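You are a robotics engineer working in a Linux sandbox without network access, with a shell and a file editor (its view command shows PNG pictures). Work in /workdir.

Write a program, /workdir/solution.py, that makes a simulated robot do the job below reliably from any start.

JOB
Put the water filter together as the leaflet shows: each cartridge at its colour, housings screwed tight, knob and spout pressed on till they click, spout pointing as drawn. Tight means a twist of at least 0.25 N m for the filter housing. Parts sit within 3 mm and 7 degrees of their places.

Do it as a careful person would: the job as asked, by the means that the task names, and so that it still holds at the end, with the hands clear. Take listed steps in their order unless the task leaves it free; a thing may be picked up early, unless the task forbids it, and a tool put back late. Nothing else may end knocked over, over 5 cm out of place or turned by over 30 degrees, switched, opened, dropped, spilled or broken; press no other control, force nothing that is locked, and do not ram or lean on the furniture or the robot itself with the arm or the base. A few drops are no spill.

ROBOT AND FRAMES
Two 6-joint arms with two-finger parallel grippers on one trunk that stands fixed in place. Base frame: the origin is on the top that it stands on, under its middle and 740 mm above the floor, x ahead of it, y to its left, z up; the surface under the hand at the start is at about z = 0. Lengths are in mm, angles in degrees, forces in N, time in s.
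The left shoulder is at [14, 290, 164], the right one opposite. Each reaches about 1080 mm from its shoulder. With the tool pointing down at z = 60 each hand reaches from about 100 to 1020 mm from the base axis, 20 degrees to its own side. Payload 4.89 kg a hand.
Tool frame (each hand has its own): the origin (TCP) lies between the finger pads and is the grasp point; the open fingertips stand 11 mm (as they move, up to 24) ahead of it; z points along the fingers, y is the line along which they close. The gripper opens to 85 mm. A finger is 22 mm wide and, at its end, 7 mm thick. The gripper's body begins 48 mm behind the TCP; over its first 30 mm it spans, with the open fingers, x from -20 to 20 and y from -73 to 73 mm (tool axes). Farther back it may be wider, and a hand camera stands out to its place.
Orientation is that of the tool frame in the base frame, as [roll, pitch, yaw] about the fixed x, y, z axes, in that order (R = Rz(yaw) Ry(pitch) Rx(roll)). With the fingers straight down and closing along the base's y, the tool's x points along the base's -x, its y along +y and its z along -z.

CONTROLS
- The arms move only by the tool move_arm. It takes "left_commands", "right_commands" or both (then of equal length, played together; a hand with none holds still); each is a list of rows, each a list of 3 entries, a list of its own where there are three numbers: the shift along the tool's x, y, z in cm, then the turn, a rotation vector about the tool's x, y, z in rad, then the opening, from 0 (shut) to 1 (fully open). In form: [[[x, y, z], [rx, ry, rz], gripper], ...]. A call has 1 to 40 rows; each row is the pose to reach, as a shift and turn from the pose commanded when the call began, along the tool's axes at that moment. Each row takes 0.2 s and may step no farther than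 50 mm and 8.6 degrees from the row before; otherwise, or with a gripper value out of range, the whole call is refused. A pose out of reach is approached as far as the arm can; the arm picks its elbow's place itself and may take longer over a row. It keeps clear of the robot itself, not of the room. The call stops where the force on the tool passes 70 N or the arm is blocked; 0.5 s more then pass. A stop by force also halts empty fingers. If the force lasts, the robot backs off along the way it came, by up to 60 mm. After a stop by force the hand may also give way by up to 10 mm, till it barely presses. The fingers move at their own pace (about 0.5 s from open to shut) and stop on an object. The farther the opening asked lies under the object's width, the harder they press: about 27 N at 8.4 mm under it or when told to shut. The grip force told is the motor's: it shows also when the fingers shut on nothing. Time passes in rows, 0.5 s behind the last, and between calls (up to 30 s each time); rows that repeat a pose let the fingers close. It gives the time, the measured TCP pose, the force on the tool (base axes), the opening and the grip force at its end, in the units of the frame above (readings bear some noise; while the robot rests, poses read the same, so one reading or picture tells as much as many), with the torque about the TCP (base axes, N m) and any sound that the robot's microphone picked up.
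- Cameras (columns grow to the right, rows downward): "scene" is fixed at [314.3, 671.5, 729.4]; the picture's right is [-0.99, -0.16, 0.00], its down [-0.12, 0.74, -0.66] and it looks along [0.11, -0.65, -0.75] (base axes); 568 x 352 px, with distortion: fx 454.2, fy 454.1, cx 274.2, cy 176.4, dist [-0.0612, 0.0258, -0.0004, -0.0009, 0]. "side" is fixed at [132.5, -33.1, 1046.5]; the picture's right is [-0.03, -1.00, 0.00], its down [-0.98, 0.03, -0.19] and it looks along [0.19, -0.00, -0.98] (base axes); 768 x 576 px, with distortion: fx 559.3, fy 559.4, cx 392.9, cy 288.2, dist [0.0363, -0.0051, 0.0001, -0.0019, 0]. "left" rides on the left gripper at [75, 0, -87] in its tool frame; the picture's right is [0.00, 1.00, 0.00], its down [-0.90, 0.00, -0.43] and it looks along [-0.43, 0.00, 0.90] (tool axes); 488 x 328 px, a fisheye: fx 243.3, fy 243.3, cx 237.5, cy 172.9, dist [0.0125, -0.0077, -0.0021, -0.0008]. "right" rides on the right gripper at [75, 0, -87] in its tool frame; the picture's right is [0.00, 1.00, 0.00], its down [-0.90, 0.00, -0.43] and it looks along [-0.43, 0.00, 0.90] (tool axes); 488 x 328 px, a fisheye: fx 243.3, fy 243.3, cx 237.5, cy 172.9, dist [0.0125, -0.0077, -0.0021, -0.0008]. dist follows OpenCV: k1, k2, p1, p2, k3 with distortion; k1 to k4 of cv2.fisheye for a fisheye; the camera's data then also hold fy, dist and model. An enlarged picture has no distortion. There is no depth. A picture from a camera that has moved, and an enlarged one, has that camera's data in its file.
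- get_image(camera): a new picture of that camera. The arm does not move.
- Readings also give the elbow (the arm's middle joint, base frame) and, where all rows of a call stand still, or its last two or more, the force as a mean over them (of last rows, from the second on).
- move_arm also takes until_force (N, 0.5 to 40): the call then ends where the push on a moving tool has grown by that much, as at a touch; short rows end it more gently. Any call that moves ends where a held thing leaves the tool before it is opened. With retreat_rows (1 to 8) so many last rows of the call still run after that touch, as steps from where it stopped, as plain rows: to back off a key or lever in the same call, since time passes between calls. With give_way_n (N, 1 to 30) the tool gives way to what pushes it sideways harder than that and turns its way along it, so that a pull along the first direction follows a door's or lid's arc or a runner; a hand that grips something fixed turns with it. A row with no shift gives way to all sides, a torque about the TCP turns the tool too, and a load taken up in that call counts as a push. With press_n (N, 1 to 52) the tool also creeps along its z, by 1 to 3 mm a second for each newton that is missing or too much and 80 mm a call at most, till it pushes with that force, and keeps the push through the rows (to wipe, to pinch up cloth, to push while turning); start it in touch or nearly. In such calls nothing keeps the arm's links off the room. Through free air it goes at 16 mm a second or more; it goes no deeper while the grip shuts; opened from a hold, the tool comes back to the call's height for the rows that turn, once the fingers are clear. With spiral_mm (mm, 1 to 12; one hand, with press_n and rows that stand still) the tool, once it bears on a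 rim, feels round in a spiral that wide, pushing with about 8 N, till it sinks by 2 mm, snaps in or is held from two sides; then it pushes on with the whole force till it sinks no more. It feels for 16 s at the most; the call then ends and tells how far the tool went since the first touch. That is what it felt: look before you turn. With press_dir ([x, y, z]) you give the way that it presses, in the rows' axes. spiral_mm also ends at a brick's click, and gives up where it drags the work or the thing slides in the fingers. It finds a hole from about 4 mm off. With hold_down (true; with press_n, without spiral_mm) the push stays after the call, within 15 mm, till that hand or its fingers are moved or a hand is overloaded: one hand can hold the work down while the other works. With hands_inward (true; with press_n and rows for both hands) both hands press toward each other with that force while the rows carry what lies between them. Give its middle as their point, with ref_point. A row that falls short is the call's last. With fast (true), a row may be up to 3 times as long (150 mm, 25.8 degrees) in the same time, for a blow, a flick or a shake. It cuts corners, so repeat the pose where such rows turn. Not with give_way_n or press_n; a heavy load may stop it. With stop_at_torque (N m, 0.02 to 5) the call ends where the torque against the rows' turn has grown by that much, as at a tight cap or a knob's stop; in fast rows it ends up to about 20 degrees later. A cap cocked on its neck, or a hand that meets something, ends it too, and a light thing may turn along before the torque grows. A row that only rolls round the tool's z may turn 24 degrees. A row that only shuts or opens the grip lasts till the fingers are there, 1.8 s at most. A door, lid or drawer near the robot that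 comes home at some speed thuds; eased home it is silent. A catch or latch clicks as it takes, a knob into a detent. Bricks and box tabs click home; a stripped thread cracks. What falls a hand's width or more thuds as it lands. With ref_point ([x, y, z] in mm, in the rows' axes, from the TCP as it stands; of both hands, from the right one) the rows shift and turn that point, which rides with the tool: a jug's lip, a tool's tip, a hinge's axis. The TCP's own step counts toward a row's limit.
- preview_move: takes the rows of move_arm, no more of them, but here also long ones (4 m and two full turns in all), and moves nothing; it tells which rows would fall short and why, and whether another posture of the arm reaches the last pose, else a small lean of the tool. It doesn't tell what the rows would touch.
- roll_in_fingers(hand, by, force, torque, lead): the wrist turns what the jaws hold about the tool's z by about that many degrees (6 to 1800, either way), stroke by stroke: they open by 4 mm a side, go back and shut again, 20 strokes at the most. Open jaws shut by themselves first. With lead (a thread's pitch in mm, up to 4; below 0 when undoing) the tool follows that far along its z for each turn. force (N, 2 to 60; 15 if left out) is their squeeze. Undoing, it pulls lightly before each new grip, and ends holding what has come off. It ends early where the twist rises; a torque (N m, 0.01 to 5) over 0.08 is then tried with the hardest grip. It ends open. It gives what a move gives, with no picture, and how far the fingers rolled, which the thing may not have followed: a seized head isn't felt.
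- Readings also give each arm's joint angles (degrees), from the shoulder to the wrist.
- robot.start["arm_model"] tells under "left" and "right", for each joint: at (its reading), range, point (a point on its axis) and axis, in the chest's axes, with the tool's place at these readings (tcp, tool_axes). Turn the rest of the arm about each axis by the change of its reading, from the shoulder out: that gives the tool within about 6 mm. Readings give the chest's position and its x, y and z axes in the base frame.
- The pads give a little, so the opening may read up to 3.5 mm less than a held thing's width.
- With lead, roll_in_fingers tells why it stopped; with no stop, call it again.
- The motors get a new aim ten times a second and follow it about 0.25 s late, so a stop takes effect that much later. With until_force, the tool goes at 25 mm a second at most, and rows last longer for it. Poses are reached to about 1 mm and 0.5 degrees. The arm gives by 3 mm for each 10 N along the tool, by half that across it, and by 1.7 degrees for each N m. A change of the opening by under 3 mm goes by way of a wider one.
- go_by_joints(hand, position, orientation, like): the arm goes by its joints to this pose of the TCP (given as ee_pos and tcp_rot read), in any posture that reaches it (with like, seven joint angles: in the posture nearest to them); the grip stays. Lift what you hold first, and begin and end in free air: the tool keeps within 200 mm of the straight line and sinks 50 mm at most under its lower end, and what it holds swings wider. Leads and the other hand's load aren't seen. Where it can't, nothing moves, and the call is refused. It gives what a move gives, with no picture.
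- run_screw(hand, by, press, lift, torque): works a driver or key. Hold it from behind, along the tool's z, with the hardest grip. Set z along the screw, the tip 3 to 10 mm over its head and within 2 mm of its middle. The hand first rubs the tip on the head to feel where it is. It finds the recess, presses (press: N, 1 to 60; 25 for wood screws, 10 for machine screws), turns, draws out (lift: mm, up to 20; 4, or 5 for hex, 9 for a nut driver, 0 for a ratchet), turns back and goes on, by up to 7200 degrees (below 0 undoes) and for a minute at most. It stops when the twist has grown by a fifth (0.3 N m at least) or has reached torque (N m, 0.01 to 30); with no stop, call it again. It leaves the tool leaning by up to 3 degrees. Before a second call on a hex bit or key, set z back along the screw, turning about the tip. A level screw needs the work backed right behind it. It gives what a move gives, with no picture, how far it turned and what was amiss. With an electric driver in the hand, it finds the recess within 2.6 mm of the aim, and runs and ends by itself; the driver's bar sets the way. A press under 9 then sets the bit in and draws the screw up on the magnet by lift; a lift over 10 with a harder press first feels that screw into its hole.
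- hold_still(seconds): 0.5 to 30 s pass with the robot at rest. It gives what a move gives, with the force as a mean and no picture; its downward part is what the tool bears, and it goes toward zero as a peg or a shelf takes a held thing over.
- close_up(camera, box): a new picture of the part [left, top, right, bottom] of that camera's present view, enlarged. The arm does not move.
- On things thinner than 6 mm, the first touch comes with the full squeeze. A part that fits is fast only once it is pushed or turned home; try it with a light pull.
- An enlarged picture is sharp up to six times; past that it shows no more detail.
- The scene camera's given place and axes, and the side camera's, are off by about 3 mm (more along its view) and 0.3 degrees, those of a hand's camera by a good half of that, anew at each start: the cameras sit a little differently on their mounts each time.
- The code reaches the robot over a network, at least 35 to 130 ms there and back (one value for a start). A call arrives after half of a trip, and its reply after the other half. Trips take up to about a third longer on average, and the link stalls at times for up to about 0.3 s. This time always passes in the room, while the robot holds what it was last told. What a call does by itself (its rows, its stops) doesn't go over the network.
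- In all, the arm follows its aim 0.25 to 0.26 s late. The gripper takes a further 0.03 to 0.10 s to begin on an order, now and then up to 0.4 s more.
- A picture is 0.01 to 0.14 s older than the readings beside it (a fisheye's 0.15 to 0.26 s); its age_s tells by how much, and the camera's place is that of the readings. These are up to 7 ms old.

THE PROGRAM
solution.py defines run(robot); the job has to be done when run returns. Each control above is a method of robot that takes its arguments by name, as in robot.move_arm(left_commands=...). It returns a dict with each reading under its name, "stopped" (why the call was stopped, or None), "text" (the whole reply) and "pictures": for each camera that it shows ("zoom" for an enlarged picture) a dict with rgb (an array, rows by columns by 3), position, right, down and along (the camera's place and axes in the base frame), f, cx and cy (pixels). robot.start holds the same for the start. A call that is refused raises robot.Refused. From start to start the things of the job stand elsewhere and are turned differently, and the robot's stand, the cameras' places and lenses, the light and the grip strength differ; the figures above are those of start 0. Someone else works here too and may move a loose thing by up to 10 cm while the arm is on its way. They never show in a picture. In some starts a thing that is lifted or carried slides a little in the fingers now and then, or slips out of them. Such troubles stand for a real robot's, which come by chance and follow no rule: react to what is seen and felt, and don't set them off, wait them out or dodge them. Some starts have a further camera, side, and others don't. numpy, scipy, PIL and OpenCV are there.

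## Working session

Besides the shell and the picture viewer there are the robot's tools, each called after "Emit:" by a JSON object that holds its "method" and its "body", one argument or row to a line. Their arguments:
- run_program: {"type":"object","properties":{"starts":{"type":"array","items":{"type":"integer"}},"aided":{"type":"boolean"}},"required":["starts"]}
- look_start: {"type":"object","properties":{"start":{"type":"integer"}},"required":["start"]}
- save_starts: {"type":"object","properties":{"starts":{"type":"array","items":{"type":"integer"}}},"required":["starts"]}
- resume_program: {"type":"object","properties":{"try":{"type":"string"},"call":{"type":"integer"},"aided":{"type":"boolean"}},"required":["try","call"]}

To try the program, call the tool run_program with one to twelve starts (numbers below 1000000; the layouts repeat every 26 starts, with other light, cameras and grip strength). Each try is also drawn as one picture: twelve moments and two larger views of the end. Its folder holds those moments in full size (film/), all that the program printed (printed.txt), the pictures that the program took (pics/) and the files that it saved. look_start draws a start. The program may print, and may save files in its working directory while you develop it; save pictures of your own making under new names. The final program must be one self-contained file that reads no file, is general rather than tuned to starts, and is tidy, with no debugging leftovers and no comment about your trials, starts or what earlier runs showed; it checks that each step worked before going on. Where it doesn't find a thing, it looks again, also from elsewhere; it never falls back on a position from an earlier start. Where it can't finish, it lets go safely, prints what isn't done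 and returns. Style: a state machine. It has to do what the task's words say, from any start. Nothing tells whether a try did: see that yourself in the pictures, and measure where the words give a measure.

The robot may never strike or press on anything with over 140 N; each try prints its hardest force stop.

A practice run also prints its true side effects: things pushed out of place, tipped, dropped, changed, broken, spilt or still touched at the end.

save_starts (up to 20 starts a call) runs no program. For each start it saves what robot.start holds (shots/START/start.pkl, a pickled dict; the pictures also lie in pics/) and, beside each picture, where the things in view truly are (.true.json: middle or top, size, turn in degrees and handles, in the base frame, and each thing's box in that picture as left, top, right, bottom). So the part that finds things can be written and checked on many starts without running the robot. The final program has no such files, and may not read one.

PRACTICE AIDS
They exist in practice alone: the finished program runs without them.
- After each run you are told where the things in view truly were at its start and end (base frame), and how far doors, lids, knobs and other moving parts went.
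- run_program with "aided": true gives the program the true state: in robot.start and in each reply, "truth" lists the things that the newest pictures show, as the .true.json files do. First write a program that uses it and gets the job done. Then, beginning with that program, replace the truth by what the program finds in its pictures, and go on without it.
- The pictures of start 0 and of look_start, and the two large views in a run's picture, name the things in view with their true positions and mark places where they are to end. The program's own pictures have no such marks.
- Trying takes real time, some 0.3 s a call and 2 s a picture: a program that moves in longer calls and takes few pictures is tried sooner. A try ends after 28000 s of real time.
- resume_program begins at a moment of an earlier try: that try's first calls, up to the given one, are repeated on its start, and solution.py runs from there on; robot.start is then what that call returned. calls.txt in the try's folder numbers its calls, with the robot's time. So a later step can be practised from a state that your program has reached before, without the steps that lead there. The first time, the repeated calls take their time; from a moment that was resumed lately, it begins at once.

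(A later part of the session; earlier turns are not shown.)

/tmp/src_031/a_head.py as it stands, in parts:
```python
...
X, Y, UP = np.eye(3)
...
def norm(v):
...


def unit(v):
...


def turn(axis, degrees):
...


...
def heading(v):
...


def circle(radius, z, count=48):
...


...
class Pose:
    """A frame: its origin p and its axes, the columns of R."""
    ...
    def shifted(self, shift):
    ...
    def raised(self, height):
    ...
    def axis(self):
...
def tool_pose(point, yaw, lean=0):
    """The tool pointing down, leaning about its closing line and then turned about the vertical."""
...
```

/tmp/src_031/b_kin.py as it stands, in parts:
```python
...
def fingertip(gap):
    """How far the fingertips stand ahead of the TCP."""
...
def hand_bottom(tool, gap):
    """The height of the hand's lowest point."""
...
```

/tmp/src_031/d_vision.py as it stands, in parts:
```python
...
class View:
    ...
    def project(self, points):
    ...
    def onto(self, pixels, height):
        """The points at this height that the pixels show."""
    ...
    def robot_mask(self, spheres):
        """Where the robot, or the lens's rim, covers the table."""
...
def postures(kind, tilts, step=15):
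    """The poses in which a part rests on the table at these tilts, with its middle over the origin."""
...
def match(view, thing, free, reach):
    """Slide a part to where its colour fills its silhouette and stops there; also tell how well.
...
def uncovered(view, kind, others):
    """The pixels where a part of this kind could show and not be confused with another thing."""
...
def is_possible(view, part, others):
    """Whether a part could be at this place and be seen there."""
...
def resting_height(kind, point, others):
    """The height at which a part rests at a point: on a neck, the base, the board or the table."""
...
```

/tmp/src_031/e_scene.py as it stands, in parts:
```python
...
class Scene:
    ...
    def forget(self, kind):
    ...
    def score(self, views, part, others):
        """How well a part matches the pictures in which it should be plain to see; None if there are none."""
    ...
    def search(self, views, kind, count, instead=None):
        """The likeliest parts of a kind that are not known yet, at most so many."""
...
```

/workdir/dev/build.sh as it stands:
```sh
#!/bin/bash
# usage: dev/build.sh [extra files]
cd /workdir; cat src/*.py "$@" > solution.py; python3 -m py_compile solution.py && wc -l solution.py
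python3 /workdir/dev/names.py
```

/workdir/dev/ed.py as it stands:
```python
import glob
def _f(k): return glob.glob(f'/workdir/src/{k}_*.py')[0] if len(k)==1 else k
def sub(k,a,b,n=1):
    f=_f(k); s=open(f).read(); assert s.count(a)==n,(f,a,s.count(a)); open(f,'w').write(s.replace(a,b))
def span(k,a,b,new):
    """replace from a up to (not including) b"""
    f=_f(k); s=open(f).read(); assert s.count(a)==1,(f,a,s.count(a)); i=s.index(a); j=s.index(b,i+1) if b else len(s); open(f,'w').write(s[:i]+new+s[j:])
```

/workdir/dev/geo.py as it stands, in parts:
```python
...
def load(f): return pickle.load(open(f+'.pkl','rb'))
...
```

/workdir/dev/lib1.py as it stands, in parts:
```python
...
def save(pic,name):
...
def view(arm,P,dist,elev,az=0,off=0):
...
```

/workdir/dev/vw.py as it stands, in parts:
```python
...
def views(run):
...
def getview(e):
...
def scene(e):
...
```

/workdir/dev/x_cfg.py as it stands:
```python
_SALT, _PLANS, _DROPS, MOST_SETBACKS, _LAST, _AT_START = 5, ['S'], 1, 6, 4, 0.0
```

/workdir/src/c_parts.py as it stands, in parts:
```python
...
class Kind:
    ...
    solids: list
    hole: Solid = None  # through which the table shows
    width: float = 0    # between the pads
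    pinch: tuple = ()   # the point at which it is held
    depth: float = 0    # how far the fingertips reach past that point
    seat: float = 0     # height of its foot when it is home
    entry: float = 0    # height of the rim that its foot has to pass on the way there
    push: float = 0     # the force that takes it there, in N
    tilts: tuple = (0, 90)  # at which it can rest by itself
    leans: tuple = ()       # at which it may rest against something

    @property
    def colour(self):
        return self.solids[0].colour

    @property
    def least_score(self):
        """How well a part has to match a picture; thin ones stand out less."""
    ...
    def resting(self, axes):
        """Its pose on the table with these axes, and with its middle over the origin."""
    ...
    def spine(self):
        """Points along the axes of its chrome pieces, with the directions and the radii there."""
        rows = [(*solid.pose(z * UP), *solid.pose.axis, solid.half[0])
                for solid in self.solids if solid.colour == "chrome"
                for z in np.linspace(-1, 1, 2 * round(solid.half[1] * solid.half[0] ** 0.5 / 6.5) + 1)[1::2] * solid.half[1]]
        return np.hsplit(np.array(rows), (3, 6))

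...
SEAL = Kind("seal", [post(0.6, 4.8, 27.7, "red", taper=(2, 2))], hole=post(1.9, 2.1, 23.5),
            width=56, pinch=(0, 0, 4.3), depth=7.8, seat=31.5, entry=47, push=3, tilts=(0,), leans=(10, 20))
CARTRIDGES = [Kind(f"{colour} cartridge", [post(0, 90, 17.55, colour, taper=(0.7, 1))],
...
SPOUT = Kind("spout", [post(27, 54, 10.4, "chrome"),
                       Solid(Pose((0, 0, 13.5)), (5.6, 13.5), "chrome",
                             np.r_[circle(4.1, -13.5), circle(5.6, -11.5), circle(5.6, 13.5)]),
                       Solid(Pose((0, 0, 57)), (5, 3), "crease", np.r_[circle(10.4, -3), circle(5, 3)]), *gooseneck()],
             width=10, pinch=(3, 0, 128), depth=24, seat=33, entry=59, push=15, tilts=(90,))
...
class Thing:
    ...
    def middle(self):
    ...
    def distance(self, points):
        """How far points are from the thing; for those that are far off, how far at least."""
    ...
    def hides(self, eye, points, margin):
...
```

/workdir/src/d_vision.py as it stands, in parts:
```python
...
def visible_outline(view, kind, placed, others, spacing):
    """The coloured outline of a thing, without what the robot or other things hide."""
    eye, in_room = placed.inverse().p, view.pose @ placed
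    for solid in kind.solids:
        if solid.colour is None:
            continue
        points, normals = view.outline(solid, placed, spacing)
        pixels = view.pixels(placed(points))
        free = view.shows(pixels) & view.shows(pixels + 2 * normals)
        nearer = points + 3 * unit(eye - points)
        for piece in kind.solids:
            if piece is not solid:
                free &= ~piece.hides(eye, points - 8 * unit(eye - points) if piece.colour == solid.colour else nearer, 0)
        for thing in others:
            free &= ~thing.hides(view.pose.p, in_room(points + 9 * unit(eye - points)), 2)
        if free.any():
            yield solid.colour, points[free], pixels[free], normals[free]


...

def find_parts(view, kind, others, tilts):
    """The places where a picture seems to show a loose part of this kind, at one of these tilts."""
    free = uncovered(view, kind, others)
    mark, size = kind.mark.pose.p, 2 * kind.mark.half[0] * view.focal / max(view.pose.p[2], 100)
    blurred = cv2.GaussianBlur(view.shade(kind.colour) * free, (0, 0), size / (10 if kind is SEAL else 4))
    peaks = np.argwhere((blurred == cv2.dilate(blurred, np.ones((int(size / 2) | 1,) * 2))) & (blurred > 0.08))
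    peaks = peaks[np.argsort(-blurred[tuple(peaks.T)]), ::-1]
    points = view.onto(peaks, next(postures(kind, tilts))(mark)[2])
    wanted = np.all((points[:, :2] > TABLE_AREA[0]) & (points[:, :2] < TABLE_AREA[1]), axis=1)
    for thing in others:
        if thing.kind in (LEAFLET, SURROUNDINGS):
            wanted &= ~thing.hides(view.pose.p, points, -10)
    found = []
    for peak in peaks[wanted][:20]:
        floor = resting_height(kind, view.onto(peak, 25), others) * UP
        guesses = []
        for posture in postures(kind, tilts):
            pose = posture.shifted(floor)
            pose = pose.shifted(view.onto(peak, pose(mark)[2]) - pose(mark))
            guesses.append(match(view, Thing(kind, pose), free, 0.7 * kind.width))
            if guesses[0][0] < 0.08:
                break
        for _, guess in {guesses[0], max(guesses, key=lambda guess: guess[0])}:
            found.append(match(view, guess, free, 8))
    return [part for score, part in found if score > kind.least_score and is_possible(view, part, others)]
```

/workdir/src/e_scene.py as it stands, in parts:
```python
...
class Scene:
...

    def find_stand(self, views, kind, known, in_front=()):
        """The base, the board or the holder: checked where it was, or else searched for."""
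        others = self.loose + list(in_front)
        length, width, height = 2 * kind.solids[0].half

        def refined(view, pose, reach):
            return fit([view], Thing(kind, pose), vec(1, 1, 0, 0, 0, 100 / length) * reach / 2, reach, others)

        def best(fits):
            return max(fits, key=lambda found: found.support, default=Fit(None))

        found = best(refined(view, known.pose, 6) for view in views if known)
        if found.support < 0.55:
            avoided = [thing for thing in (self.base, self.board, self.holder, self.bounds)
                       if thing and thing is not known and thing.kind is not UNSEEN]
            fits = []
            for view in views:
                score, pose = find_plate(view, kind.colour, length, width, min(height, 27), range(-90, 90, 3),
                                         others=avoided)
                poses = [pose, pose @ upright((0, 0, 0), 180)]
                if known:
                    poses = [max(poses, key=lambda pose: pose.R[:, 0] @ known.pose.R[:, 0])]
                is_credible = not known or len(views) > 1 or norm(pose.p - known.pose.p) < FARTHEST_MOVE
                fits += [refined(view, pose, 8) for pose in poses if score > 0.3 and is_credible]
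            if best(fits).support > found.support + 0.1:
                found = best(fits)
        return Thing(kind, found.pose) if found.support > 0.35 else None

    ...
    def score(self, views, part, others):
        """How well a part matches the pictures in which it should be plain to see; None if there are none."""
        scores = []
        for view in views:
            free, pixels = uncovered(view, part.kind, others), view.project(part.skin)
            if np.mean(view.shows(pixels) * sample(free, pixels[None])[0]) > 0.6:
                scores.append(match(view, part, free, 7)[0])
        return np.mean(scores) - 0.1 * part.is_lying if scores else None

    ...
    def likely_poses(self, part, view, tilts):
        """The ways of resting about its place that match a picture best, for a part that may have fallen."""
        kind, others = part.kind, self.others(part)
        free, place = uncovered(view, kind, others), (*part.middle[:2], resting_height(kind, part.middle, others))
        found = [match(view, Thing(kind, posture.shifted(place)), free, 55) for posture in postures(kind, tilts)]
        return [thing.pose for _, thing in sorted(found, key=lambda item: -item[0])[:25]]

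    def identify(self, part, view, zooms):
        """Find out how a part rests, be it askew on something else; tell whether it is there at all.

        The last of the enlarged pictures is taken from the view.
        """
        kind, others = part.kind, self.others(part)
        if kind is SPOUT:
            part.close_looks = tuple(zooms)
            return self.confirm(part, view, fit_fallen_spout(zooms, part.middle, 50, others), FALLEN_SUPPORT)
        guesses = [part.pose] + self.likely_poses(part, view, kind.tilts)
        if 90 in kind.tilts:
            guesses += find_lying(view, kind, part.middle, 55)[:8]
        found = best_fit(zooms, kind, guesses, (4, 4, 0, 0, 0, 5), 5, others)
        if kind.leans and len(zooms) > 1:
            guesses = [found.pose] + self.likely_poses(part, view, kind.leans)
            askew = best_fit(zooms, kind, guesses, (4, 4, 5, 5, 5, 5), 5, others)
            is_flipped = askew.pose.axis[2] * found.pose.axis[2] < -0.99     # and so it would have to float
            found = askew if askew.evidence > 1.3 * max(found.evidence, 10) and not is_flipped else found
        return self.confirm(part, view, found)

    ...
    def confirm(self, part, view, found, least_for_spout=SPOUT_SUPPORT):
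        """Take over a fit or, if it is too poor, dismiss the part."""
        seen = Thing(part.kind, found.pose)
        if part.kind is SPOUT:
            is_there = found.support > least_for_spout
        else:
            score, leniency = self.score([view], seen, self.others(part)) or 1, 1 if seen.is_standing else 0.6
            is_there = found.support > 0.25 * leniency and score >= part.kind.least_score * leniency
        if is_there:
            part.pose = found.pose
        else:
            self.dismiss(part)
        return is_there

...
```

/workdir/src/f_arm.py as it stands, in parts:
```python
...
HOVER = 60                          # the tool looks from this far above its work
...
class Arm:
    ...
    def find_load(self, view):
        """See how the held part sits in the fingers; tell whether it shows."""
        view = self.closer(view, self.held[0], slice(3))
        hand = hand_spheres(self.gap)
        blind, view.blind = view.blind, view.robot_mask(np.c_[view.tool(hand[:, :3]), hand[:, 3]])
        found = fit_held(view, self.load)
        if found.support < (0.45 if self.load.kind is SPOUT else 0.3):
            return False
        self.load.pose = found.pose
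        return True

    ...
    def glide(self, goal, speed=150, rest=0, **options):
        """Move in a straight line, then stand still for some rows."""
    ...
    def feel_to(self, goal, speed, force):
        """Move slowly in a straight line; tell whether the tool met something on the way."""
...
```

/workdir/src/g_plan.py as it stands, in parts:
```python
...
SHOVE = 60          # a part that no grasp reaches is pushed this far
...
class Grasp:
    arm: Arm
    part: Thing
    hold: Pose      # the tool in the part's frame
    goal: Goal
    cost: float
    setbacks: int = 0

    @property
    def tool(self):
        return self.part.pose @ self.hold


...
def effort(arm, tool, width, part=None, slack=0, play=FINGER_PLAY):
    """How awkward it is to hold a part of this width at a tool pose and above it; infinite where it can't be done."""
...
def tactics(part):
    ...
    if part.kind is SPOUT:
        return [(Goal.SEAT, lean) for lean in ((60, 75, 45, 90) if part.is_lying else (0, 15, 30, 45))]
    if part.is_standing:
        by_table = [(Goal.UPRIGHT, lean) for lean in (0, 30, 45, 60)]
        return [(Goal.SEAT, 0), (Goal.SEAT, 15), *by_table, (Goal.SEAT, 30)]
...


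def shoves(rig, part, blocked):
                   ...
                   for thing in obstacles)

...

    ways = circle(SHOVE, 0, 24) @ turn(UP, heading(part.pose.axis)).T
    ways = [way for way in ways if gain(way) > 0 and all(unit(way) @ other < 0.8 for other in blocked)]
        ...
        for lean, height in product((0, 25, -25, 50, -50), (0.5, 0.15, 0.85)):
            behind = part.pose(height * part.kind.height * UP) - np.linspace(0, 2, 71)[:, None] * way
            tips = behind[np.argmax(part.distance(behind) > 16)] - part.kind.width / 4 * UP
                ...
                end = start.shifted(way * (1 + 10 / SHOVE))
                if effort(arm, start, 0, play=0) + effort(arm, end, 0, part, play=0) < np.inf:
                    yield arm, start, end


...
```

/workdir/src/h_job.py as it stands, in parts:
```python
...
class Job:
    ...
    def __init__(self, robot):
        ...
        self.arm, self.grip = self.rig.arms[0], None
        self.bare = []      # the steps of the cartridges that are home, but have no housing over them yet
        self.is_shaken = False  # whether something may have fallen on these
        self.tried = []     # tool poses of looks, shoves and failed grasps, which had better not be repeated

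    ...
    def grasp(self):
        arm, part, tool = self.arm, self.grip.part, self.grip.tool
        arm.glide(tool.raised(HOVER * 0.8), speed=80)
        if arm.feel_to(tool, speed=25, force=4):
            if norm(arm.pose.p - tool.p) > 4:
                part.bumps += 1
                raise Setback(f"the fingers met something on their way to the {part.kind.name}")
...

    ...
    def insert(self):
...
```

```bash
cd /workdir; for s in 81 83 87 95; do echo == $s; grep -E "scene|parts|DROP|^!!!|fit v.* seal sup" runs/032_start$s/log.txt | awk '/DROP/{f=1} f' | sed -E 's/scene base.*(knob \[[^]]*\])/scene/; s/ +/ /g' | grep -v "err \[[ -]*0\.[0-9]* *[ -]*0\.[0-9]* *[ -]*0\.[0-9]* *\] tilt [0-2]\.[0-9]/" | cut -c1-150 | head -22; done
```

```text
== 81
DROP seal at [343.2 187.7 113.4] row 9 of 11
!!! carry Setback dropped on purpose
 scene; spout [ 467. -251. 18.]; seal [347. 196. 31.]
 fit v30 seal sup 0.69 ev 141 at [347.1 190.8 42. ] moved [-2. 0.2 11.1] turned 148.9 err [-0.6 0.1 0.2] tilt 24.1/24 (2)
 parts [205. 188. 20.] tilt 0 axis 0; [181. 39. 20.] tilt 0 axis 0; [346. 190. 44.] tilt 24 axis -135
 fit v31 seal sup 0.96 ev 57 at [347.3 190.1 42. ] moved [ 0.2 -0.7 0. ] turned 0.0 err [-0.4 -0.6 0.2] tilt 24.1/24 (1)
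DROP seal at [313.9 86.3 105.1] row 9 of 13
!!! carry Setback dropped on purpose
 scene; spout [ 467. -251. 18.]; seal [311. 91. 31.]
 fit v49 seal sup 0.86 ev 158 at [311. 89.8 31.8] moved [ 0.1 -0. 0.9] turned 1.1 err [ 0. -0.2 1.2] tilt 1.0/0 (2)
 parts [205. 188. 20.] tilt 0 axis 0; [311. 90. 34.] tilt 1 axis -124
 fit v50 seal sup 0.94 ev 55 at [310.6 89.9 31.8] moved [-0.5 0.1 0. ] turned 0.0 err [-0.4 -0.1 1.2] tilt 1.0/0 (1)
!!! grasp Setback the fingers did not close on the seal
 scene; seal [312. 90. 31.]; spout [ 467. -250. 18.]
 parts [205. 188. 20.] tilt 0 axis 0; [311. 90. 33.] tilt 0 axis 0
!!! grasp Setback the fingers did not close on the seal
 scene; seal [313. 90. 31.]; spout [ 466. -250. 19.]
 parts [205. 188. 20.] tilt 0 axis 0; [311. 90. 33.] tilt 2 axis 163
DROP seal at [306.4 100.8 91. ] row 5 of 8
!!! carry Setback dropped on purpose
 scene; seal [306. 101. 31.]; spout [ 466. -250. 19.]
 fit v83 seal sup 0.84 ev 166 at [306.7 99.6 32. ] moved [-0.3 -0.2 1.1] turned 48.2 err [ 0.3 -0.5 0.4] tilt 8.4/9 (2)
== 83
DROP seal at [333. 164.5 106. ] row 6 of 9
!!! carry Setback dropped on purpose
 scene; spout [ 457. -230. 20.]; seal [331. 166. 31.]
 fit v22 seal sup 0.93 ev 184 at [331.7 163.3 40.1] moved [-0.7 0.2 9.2] turned 17.5 err [ 0.3 -0.3 1.4] tilt 17.5/18 (2)
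 parts [202. 234. 20.] tilt 0 axis 0; [219. 161. 20.] tilt 0 axis 0; [331. 163. 42.] tilt 17 axis -127
 fit v23 seal sup 0.96 ev 55 at [332.1 162.6 40.1] moved [ 0.4 -0.8 0. ] turned 0.0 err [ 0.7 -1. 1.4] tilt 17.5/18 (1)
 fit v26 seal sup 0.97 ev 56 at [221.3 160.6 17.4] moved [ 2.4 -0.5 0. ] turned 0.0 err [ 0.3 -1.4 -0.2] tilt 0.0/0 (1)
DROP seal at [305.6 130.7 102.6] row 5 of 9
!!! carry Setback dropped on purpose
 scene; seal [303. 134. 31.]; spout [ 456. -230. 20.]
 parts [202. 234. 20.] tilt 0 axis 0; [304. 133. 33.] tilt 0 axis 0
 fit v39 seal sup 0.96 ev 56 at [202.7 233.9 17.4] moved [1.1 0.2 0. ] turned 0.0 err [ 0.7 -1.1 -0.2] tilt 0.0/0 (1)
DROP seal at [287. 140.1 90.1] row 3 of 6
!!! carry Setback dropped on purpose
 scene; seal [356. 194. 31.]; spout [ 456. -230. 20.]
 parts [355. 199. 33.] tilt 2 axis -174
!!! shove Setback no hand can reach the seal
 scene; seal [355. 199. 31.]; spout [ 458. -230. 20.]
 fit v55 seal sup 0.84 ev 98 at [355.1 199. 32. ] moved [-0.1 0.1 0.9] turned 5.1 err [ 0.2 -0.1 1.4] tilt 3.8/0 (2)
 parts [355. 199. 34.] tilt 4 axis -67
!!! shove Setback no hand can reach the seal
 scene; seal [355. 199. 32.]; spout [ 457. -230. 20.]
== 87
DROP seal at [303.4 157.3 98. ] row 5 of 9
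!!! carry Setback dropped on purpose
 scene; spout [ 459. -197. 18.]
 fit v25 seal sup 0.97 ev 56 at [179.3 41.7 17.4] moved [-3.2 2.3 0. ] turned 0.0 err [ 1.3 0.7 -0.2] tilt 0.0/0 (1)
DROP seal at [353.4 111.2 119.9] row 8 of 9
!!! carry Setback dropped on purpose
 fit v29 seal sup 0.45 ev 10 at [355.4 113.5 44.9] moved [-0.4 -1.2 13.4] turned 0.1 err [3.4 5.5 3.3] tilt 0.1/23 (1)
 fit v29 seal sup 0.45 ev 10 at [355.4 113.5 44.9] moved [-0.4 -1.2 13.4] turned 0.1 err [3.4 5.5 3.3] tilt 0.1/23 (1)
 fit v29 seal sup 0.45 ev 10 at [355.4 113.5 44.9] moved [-0.4 -1.2 13.4] turned 0.1 err [3.4 5.5 3.3] tilt 0.1/23 (2)
 fit v34 seal sup 0.47 ev 10 at [356.4 114.9 46.9] moved [ 0.6 0.2 15.4] turned 0.1 err [4.4 6.9 5.3] tilt 0.1/23 (3)
 fit v34 seal sup 0.47 ev 10 at [356.4 114.9 46.9] moved [ 0.6 0.2 15.4] turned 0.1 err [4.4 6.9 5.3] tilt 0.1/23 (3)
 fit v36 seal sup 0.48 ev 12 at [354.8 112.5 48.4] moved [-0.9 -2.2 16.9] turned 0.1 err [2.8 4.5 6.8] tilt 0.1/23 (4)
 fit v36 seal sup 0.48 ev 12 at [354.8 112.5 48.4] moved [-0.9 -2.2 16.9] turned 0.1 err [2.8 4.5 6.8] tilt 0.1/23 (4)
 scene; spout [ 459. -197. 21.]; seal [355. 112. 48.]
 fit v41 seal sup 0.84 ev 165 at [352.9 109. 42.1] moved [-2.1 -0.1 11.2] turned 21.9 err [0.5 0.2 0.3] tilt 21.9/23 (2)
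 parts [353. 108. 44.] tilt 22 axis -113
 fit v42 seal sup 0.86 ev 48 at [352.5 108.8 42.1] moved [-0.4 -0.2 0. ] turned 0.0 err [0.2 0. 0.3] tilt 21.9/23 (1)
 fit v44 seal sup 0.94 ev 32 at [355.8 113.9 31.2] moved [ 0.1 -0.3 -0.3] turned 0.1 err [ 0.8 -1.1 0.6] tilt 0.1/0 (1)
!!! choose Setback no seal is to be seen
 scene; spout [ 460. -197. 19.]
!!! choose Setback no seal is to be seen
 scene; spout [ 459. -196. 20.]
== 95
DROP seal at [284.6 108.2 92.1] row 3 of 7
!!! carry Setback dropped on purpose
 scene; spout [ 541. -206. 19.]; seal [274. 107. -1.]
 fit v22 seal sup 0.77 ev 139 at [274.8 106. 0.6] moved [ 0.1 -0.1 1.2] turned 2.6 err [-0.3 -0.1 1. ] tilt 2.6/0 (2)
 parts [210. -13. 20.] tilt 0 axis 0; [150. 121. 20.] tilt 0 axis 0; [275. 106. 3.] tilt 3 axis -149
 fit v23 seal sup 0.93 ev 56 at [145.5 120.1 17.4] moved [-4.3 -1.3 0. ] turned 0.0 err [-0.5 1.1 -0.2] tilt 0.0/0 (1)
 fit v25 seal sup 0.94 ev 32 at [356. 199.9 30.9] moved [ 0.1 -0.7 -0.6] turned 0.1 err [1. 0.9 0.3] tilt 0.1/0 (1)
 fit v26 seal sup 0.88 ev 52 at [216.2 -14.6 17.4] moved [ 5.9 -1.6 0. ] turned 0.0 err [ 2.2 -0.6 -0.2] tilt 0.0/0 (1)
DROP seal at [324.4 79.5 107.1] row 6 of 9
!!! carry Setback dropped on purpose
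 scene; seal [275. 106. 1.]; spout [ 541. -206. 19.]; seal [323. 87. -1.]
 parts [275. 106. 3.] tilt 3 axis -149; [321. 73. 33.] tilt 0 axis 0
 fit v37 seal sup 0.94 ev 54 at [275.6 106.3 0.6] moved [0.7 0.3 0. ] turned 0.0 err [0.5 0.2 1. ] tilt 2.6/0 (1)
!!! grasp Setback the fingers did not close on the seal
 scene; spout [ 541. -206. 19.]; seal [275. 108. -1.]
 fit v44 seal sup 0.86 ev 161 at [275. 108.2 0.6] moved [ 0.2 -0.1 1.2] turned 2.6 err [-0. 0.2 1. ] tilt 0.8/0 (2)
 parts [275. 108. 3.] tilt 1 axis 136
 fit v45 seal sup 0.94 ev 56 at [275.2 108.1 0.6] moved [ 0.2 -0.1 0. ] turned 0.0 err [0.2 0.1 1. ] tilt 0.8/0 (1)
DROP seal at [304.2 86.2 87.6] row 2 of 4
!!! carry Setback dropped on purpose
 scene; spout [ 541. -206. 19.]; seal [350. 115. 31.]
 fit v57 seal sup 0.68 ev 84 at [354.2 114.3 32. ] moved [0.1 0. 1.1] turned 5.6 err [0. 0.4 1.4] tilt 5.4/0 (2)
```

```bash
cd /workdir; grep -nE -A3 "^GRASP|grasp (left|right)|DROP" runs/032_start80/log.txt | grep -E "grasp|until_force|DROP" | cut -c1-170 | head -30; grep -nE "parts|!!!|scene" runs/032_start80/log.txt | sed -E 's/scene base.*(knob \[[^]]*\])/scene/; s/ +/ /g' | cut -c1-170 | tail -22
```

```text
39:     grasp left SEAT slant 0 cost 26 [198.5  78.4  33.7]
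46-   #45 l10 {'until_force': 4} [199.2, 79.1, 35.4] [180.0, -0.1, -135.1] F [-0.5, 0.1, 0.1] Mz -0.02 gap 74.2 
52:DROP seal at [338.8 165.5  98.7] row 5 of 9
88:     grasp right SEAT slant 0 cost 32 [234.  143.5  33.7]
95-   #98 r10 {'until_force': 4} [236.2, 145.5, 33.0] [180.0, -0.1, -119.8] F [0.4, -0.7, -0.3] Mz -0.03 gap 74.1 
119:     grasp right SEAT slant 0 cost 33 [270.2 209.5  33.7]
126-   #116 r10 {'until_force': 4} [271.9, 209.4, 33.6] [-179.9, 0.1, -135.2] F [-0.1, 0.4, 1.3] Mz 0.01 gap 74.6 
132:DROP seal at [403.3 161.2 120.8] row 6 of 7
181:     grasp left SEAT slant 22 cost 56 [400.6 152.8  57.5]
188-   #182 l10 {'until_force': 4} [399.5, 152.5, 65.4] [-177.2, -21.9, 62.0] F [0.6, -1.5, -0.3] Mz 0.03 gap 74.2 stopped in row 10 (left hand): touch
189-!!! grasp Setback the fingers met something on their way to the seal
236:     grasp left SEAT slant 22 cost 49 [400.5 153.1  57.3]
243-   #240 l10 {'until_force': 4} [401.5, 151.6, 67.2] [-177.5, 22.1, -105.1] F [0.2, -0.4, 0.5] Mz -0.02 gap 74.0 stopped in row 9 (left hand): touch
244-!!! grasp Setback the fingers met something on their way to the seal
292:     grasp left SEAT slant 22 cost 55 [400.8 152.8  57.3]
299-   #298 l10 {'until_force': 4} [401.5, 151.8, 66.5] [178.2, -21.8, 74.9] F [-0.4, 0.3, -0.1] Mz 0.02 gap 74.0 stopped in row 10 (left hand): touch
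300-!!! grasp Setback the fingers met something on their way to the seal
328:     grasp left SEAT slant 21 cost 55 [400.7 153.2  57.4]
335-   #327 l10 {'until_force': 4} [400.1, 152.5, 57.6] [175.8, 20.5, -123.3] F [-0.4, -0.2, -0.3] Mz -0.02 gap 74.0 
511:     grasp left ON_SIDE slant 43 cost 133 [344.5 153.4  37.1]
518-   #524 l10 {'until_force': 4} [343.5, 152.8, 37.8] [145.0, -26.1, 165.0] F [0.2, 0.0, 1.0] Mz -0.01 gap 74.1 stopped in row 10 (left hand): touch
525:DROP seal at [331.7 117.7  71.4] row 6 of 10
556:     grasp left SEAT slant 3 cost 51 [295.8 110.   21.6]
563-   #560 l10 {'until_force': 4} [295.2, 109.6, 21.4] [179.2, -2.8, 133.3] F [0.9, -0.7, 0.0] Mz -0.02 gap 74.3 
233: parts [402. 158. 44.] tilt 22 axis -112
244:!!! grasp Setback the fingers met something on their way to the seal
277: scene; spout [ 526. -201. 21.]; seal [404. 164. 47.]
288: parts [403. 158. 44.] tilt 22 axis -110
300:!!! grasp Setback the fingers met something on their way to the seal
312: scene; seal [405. 164. 41.]; spout [ 527. -201. 20.]; seal [353. 167. 31.]
324: parts [403. 158. 44.] tilt 21 axis -111; [353. 167. 33.] tilt 0 axis 0
367:!!! inspect Setback the seal is not where it seemed to be
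396: scene; spout [ 527. -201. 19.]
398:!!! choose Setback no seal is to be seen
427: scene; spout [ 527. -201. 19.]
429:!!! choose Setback no seal is to be seen
458: scene; spout [ 526. -201. 20.]
460:!!! choose Setback no seal is to be seen
474: scene; spout [ 527. -201. 19.]; seal [348. 164. -1.]
485:!!! inspect Setback the seal is not where it seemed to be
496: scene; spout [ 527. -201. 20.]; seal [333. 164. 31.]
508: parts [343. 165. 23.] tilt 48 axis 179
527:!!! carry Setback dropped on purpose
538: scene; spout [ 526. -201. 21.]; seal [294. 110. -1.]
550: parts [295. 111. 4.] tilt 3 axis -59
568:!!! carry Setback the seal slipped out of the fingers
```

```bash
cd /workdir; cat dev/vw.py | head -70; grep -nE "look|^SURVEY" runs/032_start87/log.txt | sed -n '22,50p' | tr '\n' ';' | cut -c1-900
```

```text
from ds import *
load_src(globals()); G=globals()
KINDS={k.name:k for k in [BASE,LEAFLET,BOARD,HOLDER,SEAL,*CARTRIDGES,HOUSING,KNOB,SPOUT,SURROUNDINGS,UNSEEN]}
_c={}
def views(run):
    if run not in _c: _c[run]=pickle.load(open(glob.glob(f'/workdir/runs/{run}*/views.pkl' if '_' not in run else f'/workdir/runs/{run}/views.pkl')[0],'rb'))
    return _c[run]
def th(t): return Thing(KINDS[t[0]],Pose(t[1],t[2]))
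def getview(e):
    v=View.__new__(View); v.__dict__.update({k:Pose(*x) if k in('tool','mount') else x for k,x in e['view'].items()})
    v.rgb=e['rgb'].astype(np.float32); v.light=np.log(cv2.GaussianBlur(v.rgb,(0,0),0.6)+4); v.shades={}
    return v
def scene(e):
    S=Scene()
    for t in map(th,e['things']):
        if t.kind.width: S.loose.append(t)
        else: setattr(S,{BASE:'base',LEAFLET:'leaflet',BOARD:'board',HOLDER:'holder'}.get(t.kind,'bounds'),t)
    for st in Job.leaflet_steps(CARTRIDGES)[:e['done']]:
        p=Thing(st.kind,Pose()); S.loose.append(p); S.mount(p,st.spot)
    return S
if __name__=='__main__':
    ims=[];lab=[]
    for a in sys.argv[3:]:
        run,i=a.split(':'); e=views(run)[int(i)]; v=getview(e); best={}
        for f in e['fits']:
            if f[3]>=best.get(f[0],(0,0,0,-1))[3]: best[f[0]]=f
        ims.append(draw(G,v,[th(f) for f in best.values()] if not i.startswith('+') else [])); lab.append(f"{a} {e['state']}")
    mont(ims,'/tmp/m.png',int(sys.argv[1]),int(sys.argv[2]),lab)
67:   #67 look 19;70:   #72 look 20;73:   #77 look 21;76:   #82 look 22;79:   #87 look 23;82:   #92 look 24;90:   #95 look 25;101:   #103 look 26;112:   #110 look 27;121:   #113 look 28;137:SURVEY [9 seal sb1] t=217 real=437 #124;140:   #129 look 29;143:   #134 look 30;147:   #139 look 31;151:   #144 look 32;153:   #145 look 33;157:   #150 look 34;161:   #155 look 35;165:   #160 look 36;169:   #165 look 37;175:   #168 look 38;176:   #169 look 39;179:   #173 look 40;180:   #174 look 41;189:   #180 look 42;200:   #188 look 43;211:   #195 look 44;220:SURVEY [10 seal sb1] t=355 real=719 #197;222:   #200 look 45;
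```

```bash
cd /workdir; cat > /tmp/e2.py <<'EOF'
import sys; sys.path.insert(0,'/workdir/dev')
from ed import *
sub('c', "push=3, tilts=(0,), leans=(10, 20))", "push=3,\n            tilts=(0, 70), leans=(10, 20, 35, 50, 80))")
sub('c', "tilts: tuple = (0, 90)  # at which it can rest by itself\n    leans: tuple = ()       # at which it may rest against something",
         "tilts: tuple = (0, 90)  # at which it is searched for when it may have fallen\n    leans: tuple = ()       # others at which it may rest against something")
sub('d', '''def find_parts(view, kind, others, tilts):
''', '''def rests(kind, tilts, point, others):
    """The poses in which a part may rest over a point. A seal that is on edge leans on the side of what is there."""
    floor = resting_height(kind, point, others)
    return [posture.shifted((*point[:2], 0 if kind is SEAL and posture.tilt > 45 else floor))
            for posture in postures(kind, tilts)]


def find_parts(view, kind, others, tilts):
''')
sub('d', '''        floor = resting_height(kind, view.onto(peak, 25), others) * UP
        guesses = []
        for posture in postures(kind, tilts):
            pose = posture.shifted(floor)
''', '''        guesses = []
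        for pose in rests(kind, tilts, view.onto(peak, 25), others):
''')
sub('e', '''        free, place = uncovered(view, kind, others), (*part.middle[:2], resting_height(kind, part.middle, others))
        found = [match(view, Thing(kind, posture.shifted(place)), free, 55) for posture in postures(kind, tilts)]
''', '''        free = uncovered(view, kind, others)
        found = [match(view, Thing(kind, pose), free, 55) for pose in rests(kind, tilts, part.middle, others)]
''')
sub('e', '''        if is_there:
            part.pose = found.pose
''', '''        is_there = is_there and not self.is_mounted(seen)
        if is_there:
            part.pose = found.pose
''')
sub('e', '''    def find_stand(self''', '''    def is_mounted(self, part):
        """Whether what was taken for a loose part is one that is home already."""
        return any(kind is part.kind and norm(part.pose.p - self.base.pose((*spot, kind.seat))) < 4
                   for kind, spot in self.mounted)

    def find_stand(self''')
span('h', "        arm.glide(tool.raised(HOVER * 0.8), speed=80)\n", "                part.bumps += 1", '''        is_flat = part.kind is SEAL and hand_bottom(self.grip.hold, SEAL.width) > -1
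        if is_flat:     # the fingertips have to pass just over what it lies on, so they feel for that, nearly shut
            arm.opening = SEAL.width + 6
        arm.glide(tool.raised(HOVER * 0.8), speed=80)
        if arm.feel_to(tool.raised(-8 * is_flat), speed=12 if is_flat else 25, force=4):
            if arm.pose.p[2] > tool.p[2] + 4:
''')
EOF
python3 /tmp/e2.py; cat > /tmp/t1.py <<'EOF'
import sys,time; sys.path.insert(0,'/workdir/dev')
from vw import *
np.set_printoptions(precision=0,suppress=True)
for run in ['032_start87','032_start83','032_start95','032_start81','032_start80']:
    V=views(run); groups=[]; prev=None
    for i,e in enumerate(V):
        if e['state']=='survey' and e['view']['is_fisheye']:
            if prev!='survey': groups.append([])
            groups[-1].append(i)
        prev=e['state']
    for g in groups[-2:] if run!='032_start80' else groups[-5:-3]:
        e=V[g[0]]; tr=[(t['centre'],t['tilt']) for i in g for t in V[i]['truth'] if t['name'].endswith('filter seal') and 35<t['tilt']<145][:1]
        out=[]
        for n in (2,4,len(g)):
            if n>len(g): continue
            S=scene(V[g[min(n,len(g)-1)]]); S.forget(SEAL); S.upset=True; t0=time.time()
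            vs=[getview(V[i]) for i in g[:n]]
            f=S.search(vs,SEAL,3)
            out.append('n%d '%n+' '.join('%s t%.0f/%.0f s%.2f'%(p.middle,p.pose.tilt,heading(p.pose.axis),S.score(vs,p,S.things) or -1) for p in f)+' %.0fs'%(time.time()-t0))
        print(run,g[0],tr,' | '.join(out))
EOF
python3 /tmp/t1.py
```

```text
032_start87 29 [([299.0, 156.0, 26.0], 69)] n2 [299. 156.  27.] t70/180 s0.15 1s | n4 [298. 154.  27.] t70/180 s0.19 [354. 107.  33.] t0/0 s-1.00 2s | n8 [298. 154.  27.] t70/180 s0.17 [354. 107.  33.] t0/0 s-1.00 5s
032_start87 45 [([299.0, 156.0, 26.0], 69)] n2 [299. 155.  27.] t70/180 s0.17 1s | n4 [299. 155.  27.] t70/180 s0.19 1s | n48 [299. 155.  27.] t70/180 s0.17 107s
032_start83 72 [([298.0, 139.0, 26.0], 66)] n2 [299. 137.  27.] t70/180 s0.22 1s | n4 [298. 138.  27.] t70/180 s0.24 2s | n4 [298. 138.  27.] t70/180 s0.24 2s
032_start83 81 [([298.0, 139.0, 26.0], 66)] n2 [299. 139.  27.] t70/180 s0.23 1s | n2 [299. 139.  27.] t70/180 s0.23 1s
032_start95 66 [([299.0, 88.0, 27.0], 71)] n2  1s | n4  1s | n14  3s
032_start95 86 [([299.0, 88.0, 27.0], 71)] n2  0s | n2  0s
032_start81 118 [([299.0, 102.0, 27.0], 72)] n2  0s | n4  1s | n8  2s
032_start81 132 [([299.0, 102.0, 27.0], 72)] n2  0s | n4  1s | n4  1s
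032_start80 56 [([346.0, 165.0, 24.0], 59)] n2 [349. 164.  27.] t70/180 s0.16 1s | n4 [345. 165.  27.] t70/180 s0.16 [405. 159.  33.] t0/0 s-1.00 3s | n8 [345. 165.  27.] t70/180 s0.16 [405. 159.  33.] t0/0 s-1.00 8s
032_start80 70 [([344.0, 165.0, 23.0], 53)] n2 [353. 167.  33.] t0/0 s-1.00 1s | n2 [353. 167.  33.] t0/0 s-1.00 1s
```

```bash
cd /workdir; cat > /tmp/t2.py <<'EOF'
import sys,time; sys.path.insert(0,'/workdir/dev')
from vw import *
np.set_printoptions(precision=0,suppress=True)
ims=[];lab=[]
for run,i0,c in [('032_start95',66,(299,88)),('032_start81',118,(299,102)),('032_start83',72,(298,139))]:
    V=views(run); idx=[i for i in range(i0,i0+14) if i<len(V) and V[i]['state']=='survey' and V[i]['view']['is_fisheye']][:8]
    S=scene(V[idx[1]]); S.forget(SEAL)
    p=Thing(SEAL,SEAL.resting(turn(UP,180)@turn(Y,70)).shifted((*c,0)))
    out=[]
    for i in idx:
        v=getview(V[i]); free=uncovered(v,SEAL,S.things); s,q=match(v,p,free,7)
        out.append('%.2f/%.2f p%d f%d'%(s,match(v,Thing(SEAL,Pose((*c,31))),free,39)[0],is_possible(v,q,S.things),len(find_parts(v,SEAL,S.things,(0,70)))))
        x,y=v.project(p.middle).astype(int); ims.append(cv2.resize(V[i]['rgb'][max(y-30,0):y+30,max(x-30,0):x+30],(180,180),interpolation=cv2.INTER_CUBIC)); lab.append(str(i))
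    while len(ims)%8: ims.append(ims[-1]*0); lab.append('')
    print(run,out)
cv2.imwrite('/tmp/m.png',np.vstack([np.hstack(ims[k:k+8]) for k in range(0,len(ims),8)])[...,::-1])
EOF
python3 /tmp/t2.py
```

```text
032_start95 ['0.18/0.10 p1 f2', '0.23/0.10 p1 f0', '0.26/0.14 p1 f0', '0.22/0.10 p1 f0', '0.11/0.09 p1 f0', '0.23/0.11 p1 f0', '0.13/0.08 p1 f0', '0.15/0.11 p1 f0']
032_start81 ['0.13/0.07 p1 f0', '0.19/0.16 p1 f1', '0.20/0.10 p1 f1', '0.16/0.08 p1 f0', '0.16/0.07 p1 f0', '0.20/0.09 p1 f1', '0.14/0.08 p1 f0', '0.18/0.10 p1 f0']
032_start83 ['0.39/0.14 p1 f3', '0.28/0.12 p1 f2', '0.38/0.17 p1 f3', '0.29/0.12 p1 f1', '0.31/0.14 p1 f2', '0.28/0.10 p1 f2']
```

View /tmp/m.png

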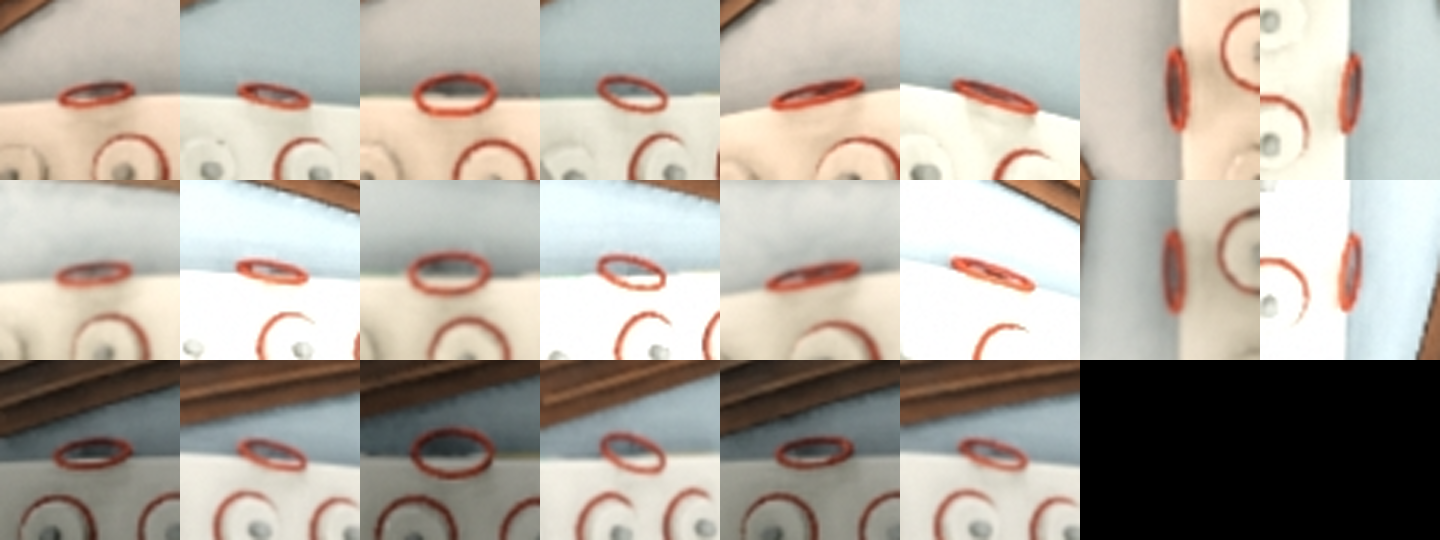

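```bash
cd /workdir; cat > /tmp/e3.py <<'EOF'
import sys; sys.path.insert(0,'/workdir/dev')
from ed import *
sub('d', "if guesses[0][0] < 0.08:", "if guesses[0][0] < kind.least_score / 4:")
sub('e', "- 0.1 * part.is_lying if scores", "- 0.3 * part.kind.least_score * part.is_lying if scores")
sub('g', '''    ways = circle(SHOVE, 0, 24) @''', '''    length, rise = (SHOVE / 2, 14) if part.kind is SEAL else (SHOVE, -part.kind.width / 4)  # a seal is tipped over
    ways = circle(length, 0, 24) @''')
span('g', "            behind = part.pose(height", "                if effort(arm, start, 0", '''            behind = part.pose(height * part.kind.height * UP) + rise * UP - np.linspace(0, 2, 71)[:, None] * way
            tips = behind[np.argmax(part.distance(behind) > 16)]
            arms = sorted(rig.arms, key=lambda arm: norm(arm.kinematics.base - tips))
            for arm, yaw in product(arms, range(0, 360, 30)):
                start = tool_pose(tips, yaw, lean) @ Pose((0, 0, -fingertip(0)))
                end = start.shifted(way + 10 * unit(way))
''')
sub('g', '''    if part.is_standing:
        by_table''', '''    if part.kind is SEAL and part.is_lying:
        return []
    if part.is_standing:
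        by_table''')
sub('e', '''            is_flipped = askew.pose.axis[2] * found.pose.axis[2] < -0.99     # and so it would have to float
''', '''            is_flipped = askew.pose.axis[2] * found.pose.axis[2] < -0.99     # and so it would have to float
''')
EOF
python3 /tmp/e3.py; python3 /tmp/t1.py | cut -c1-260; grep -n "leans\b" src/*.py | head
```

```text
032_start87 29 [([299.0, 156.0, 26.0], 69)] n2 [299. 156.  27.] t70/180 s0.21 1s | n4 [298. 154.  27.] t70/180 s0.24 [354. 107.  33.] t0/0 s-1.00 2s | n8 [298. 154.  27.] t70/180 s0.23 [354. 107.  33.] t0/0 s-1.00 5s
032_start87 45 [([299.0, 156.0, 26.0], 69)] n2 [299. 155.  27.] t70/180 s0.22 1s | n4 [299. 155.  27.] t70/180 s0.24 2s | n48 [299. 155.  27.] t70/180 s0.22 123s
032_start83 72 [([298.0, 139.0, 26.0], 66)] n2 [299. 137.  27.] t70/180 s0.27 2s | n4 [298. 138.  27.] t70/180 s0.30 4s | n4 [298. 138.  27.] t70/180 s0.30 3s
032_start83 81 [([298.0, 139.0, 26.0], 66)] n2 [299. 139.  27.] t70/180 s0.28 1s | n2 [299. 139.  27.] t70/180 s0.28 1s
032_start95 66 [([299.0, 88.0, 27.0], 71)] n2 [299.  89.  27.] t70/180 s0.17 1s | n4 [299.  89.  27.] t70/180 s0.18 1s | n14 [299.  89.  27.] t70/180 s0.16 4s
032_start95 86 [([299.0, 88.0, 27.0], 71)] n2  1s | n2  1s
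032_start81 118 [([299.0, 102.0, 27.0], 72)] n2  1s | n4  1s | n8  3s
032_start81 132 [([299.0, 102.0, 27.0], 72)] n2  1s | n4  1s | n4  2s
032_start80 56 [([346.0, 165.0, 24.0], 59)] n2 [349. 164.  27.] t70/180 s0.21 3s | n4 [345. 165.  27.] t70/180 s0.22 [405. 159.  33.] t0/0 s-1.00 5s | n8 [345. 165.  27.] t70/180 s0.21 [405. 159.  33.] t0/0 s-1.00 11s
032_start80 70 [([344.0, 165.0, 23.0], 53)] n2 [353. 167.  33.] t0/0 s-1.00 2s | n2 [353. 167.  33.] t0/0 s-1.00 2s
src/c_parts.py:17:    leans: tuple = ()       # others at which it may rest against something
src/c_parts.py:96:            tilts=(0, 70), leans=(10, 20, 35, 50, 80))
src/c_parts.py:98:                   width=36, pinch=(0, 0, 74), depth=14, seat=47, entry=63, push=6, leans=(15, 30, 55, 70, 80))
src/c_parts.py:102:               tilts=(0, 90, 180), leans=(15, 30, 65, 78, 102, 115, 150))
src/d_vision.py:467:    """The poses in which a part may rest over a point. A seal that is on edge leans on the side of what is there."""
src/e_scene.py:170:        if kind.leans and len(zooms) > 1:
src/e_scene.py:171:            guesses = [found.pose] + self.likely_poses(part, view, kind.leans)
src/g_plan.py:40:    pinches, depth, yaws, leans = [kind.pinch], kind.depth, range(0, 360, 15), {lean, -lean}
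src/g_plan.py:43:        pinches, depth, leans = TUBE_PINCHES, TUBE_DEPTH, [lean]     # with the plug on the camera's side
src/g_plan.py:50:    for end, pinch, yaw, lean in product(ends, pinches, yaws, leans):
```

```bash
cd /workdir; cat > /tmp/e4.py <<'EOF'
import sys; sys.path.insert(0,'/workdir/dev')
from ed import *
sub('e', "- 0.3 * part.kind.least_score * part.is_lying if scores", "- 0.1 * (part.is_lying and part.kind is not SEAL) if scores")
EOF
python3 /tmp/e4.py; sed -i 's/for n in (2,4,len(g))/for n in (2,4)/' /tmp/t1.py; python3 /tmp/t1.py | cut -c1-200; dev/build.sh dev/debug.py dev/x_drop.py dev/x_cfg.py
```

```text
032_start87 29 [([299.0, 156.0, 26.0], 69)] n2 [299. 156.  27.] t70/180 s0.25 1s | n4 [298. 154.  27.] t70/180 s0.29 [354. 107.  33.] t0/0 s-1.00 3s
032_start87 45 [([299.0, 156.0, 26.0], 69)] n2 [299. 155.  27.] t70/180 s0.27 1s | n4 [299. 155.  27.] t70/180 s0.29 3s
032_start83 72 [([298.0, 139.0, 26.0], 66)] n2 [299. 137.  27.] t70/180 s0.32 1s | n4 [298. 138.  27.] t70/180 s0.34 3s
032_start83 81 [([298.0, 139.0, 26.0], 66)] n2 [299. 139.  27.] t70/180 s0.33 1s
032_start95 66 [([299.0, 88.0, 27.0], 71)] n2 [299.  89.  27.] t70/180 s0.21 1s | n4 [299.  89.  27.] t70/180 s0.23 1s
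032_start95 86 [([299.0, 88.0, 27.0], 71)] n2 [300.  90.  27.] t70/180 s0.19 1s
032_start81 118 [([299.0, 102.0, 27.0], 72)] n2 [298. 103.  27.] t70/180 s0.19 1s | n4 [298. 103.  27.] t70/180 s0.18 2s
032_start81 132 [([299.0, 102.0, 27.0], 72)] n2  1s | n4  1s
032_start80 56 [([346.0, 165.0, 24.0], 59)] n2 [349. 164.  27.] t70/180 s0.26 2s | n4 [345. 165.  27.] t70/180 s0.26 [405. 159.  33.] t0/0 s-1.00 3s
032_start80 70 [([344.0, 165.0, 23.0], 53)] n2 [339. 166.  27.] t70/180 s0.18 1s
2349 solution.py
unused globals []
unused methods []
unknown attrs set()
```

```bash
cd /workdir; awk 'length>120{print FILENAME":"FNR": "$0}' src/*.py; python3 -m pyflakes --version 2>/dev/null; python3 -m pycodestyle --version 2>/dev/null
```

```text
src/c_parts.py:31:         return max((solid for solid in self.solids if solid.colour), key=lambda solid: solid.half[0] * solid.half.prod())
src/c_parts.py:56:                 for z in np.linspace(-1, 1, 2 * round(solid.half[1] * solid.half[0] ** 0.5 / 6.5) + 1)[1::2] * solid.half[1]]
src/d_vision.py:178:                 free &= ~piece.hides(eye, points - 8 * unit(eye - points) if piece.colour == solid.colour else nearer, 0)
src/e_scene.py:210:         """How far points are from all but this part. The robot counts as bigger than it is, as it is hard to work near."""
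```

```bash
cd /workdir; cat > /tmp/e5.py <<'EOF'
import sys; sys.path.insert(0,'/workdir/dev')
from ed import *
sub('c', "        return max((solid for solid in self.solids if solid.colour), key=lambda solid: solid.half[0] * solid.half.prod())\n",
 "        coloured = (solid for solid in self.solids if solid.colour)\n        return max(coloured, key=lambda solid: solid.half[0] * solid.half.prod())\n")
span('c', "        rows = [(*solid.pose(z * UP)", "        return np.hsplit", '''        rows = []
        for solid in (solid for solid in self.solids if solid.colour == "chrome"):
            radius, half = solid.half
            stops = np.linspace(-half, half, 2 * round(half * radius ** 0.5 / 6.5) + 1)[1::2]
            rows += [(*solid.pose(z * UP), *solid.pose.axis, radius) for z in stops]
''')
span('d', "        nearer = points + 3 * unit(eye - points)", "        if free.any():", '''        onward = unit(eye - points)
        for piece in kind.solids:
            if piece is not solid:
                free &= ~piece.hides(eye, points + (-8 if piece.colour == solid.colour else 3) * onward, 0)
        for thing in others:
            free &= ~thing.hides(view.pose.p, in_room(points + 9 * onward), 2)
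''')
sub('e', '''"""How far points are from all but this part. The robot counts as bigger than it is, as it is hard to work near."""''',
 '''"""How far points are from all but this part. The robot counts as bigger, as it is hard to work near it."""''')
sub('f', "        blind, view.blind = view.blind, view.robot_mask(", "        view.blind = view.robot_mask(")
sub('h', "    setbacks: int = 0\n    first_sound", "    setbacks: float = 0\n    first_sound")
sub('h', '''        self.bare = []      # the steps of the cartridges that are home, but have no housing over them yet
        self.is_shaken = False  # whether something may have fallen on these
        self.tried = []     # tool poses''', '''        self.bare = []          # the steps of the cartridges that are home, but have no housing over them yet
        self.is_shaken = False  # whether something may have fallen on these
        self.tried = []         # tool poses''')
EOF
python3 - <<'EOF'
import sys; sys.path.insert(0,'/workdir/dev')
from vw import *
np.save('/tmp/sp.npy',np.hstack(SPOUT.spine))
EOF
python3 /tmp/e5.py; python3 - <<'EOF'
import sys; sys.path.insert(0,'/workdir/dev')
from vw import *
print(np.abs(np.load('/tmp/sp.npy')-np.hstack(SPOUT.spine)).max())
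EOF
awk 'length>120{print FILENAME":"FNR": "$0}' src/*.py; dev/build.sh dev/debug.py dev/x_drop.py dev/x_cfg.py
```

```text
2.842170943040401e-14
2352 solution.py
unused globals []
unused methods []
unknown attrs set()
```

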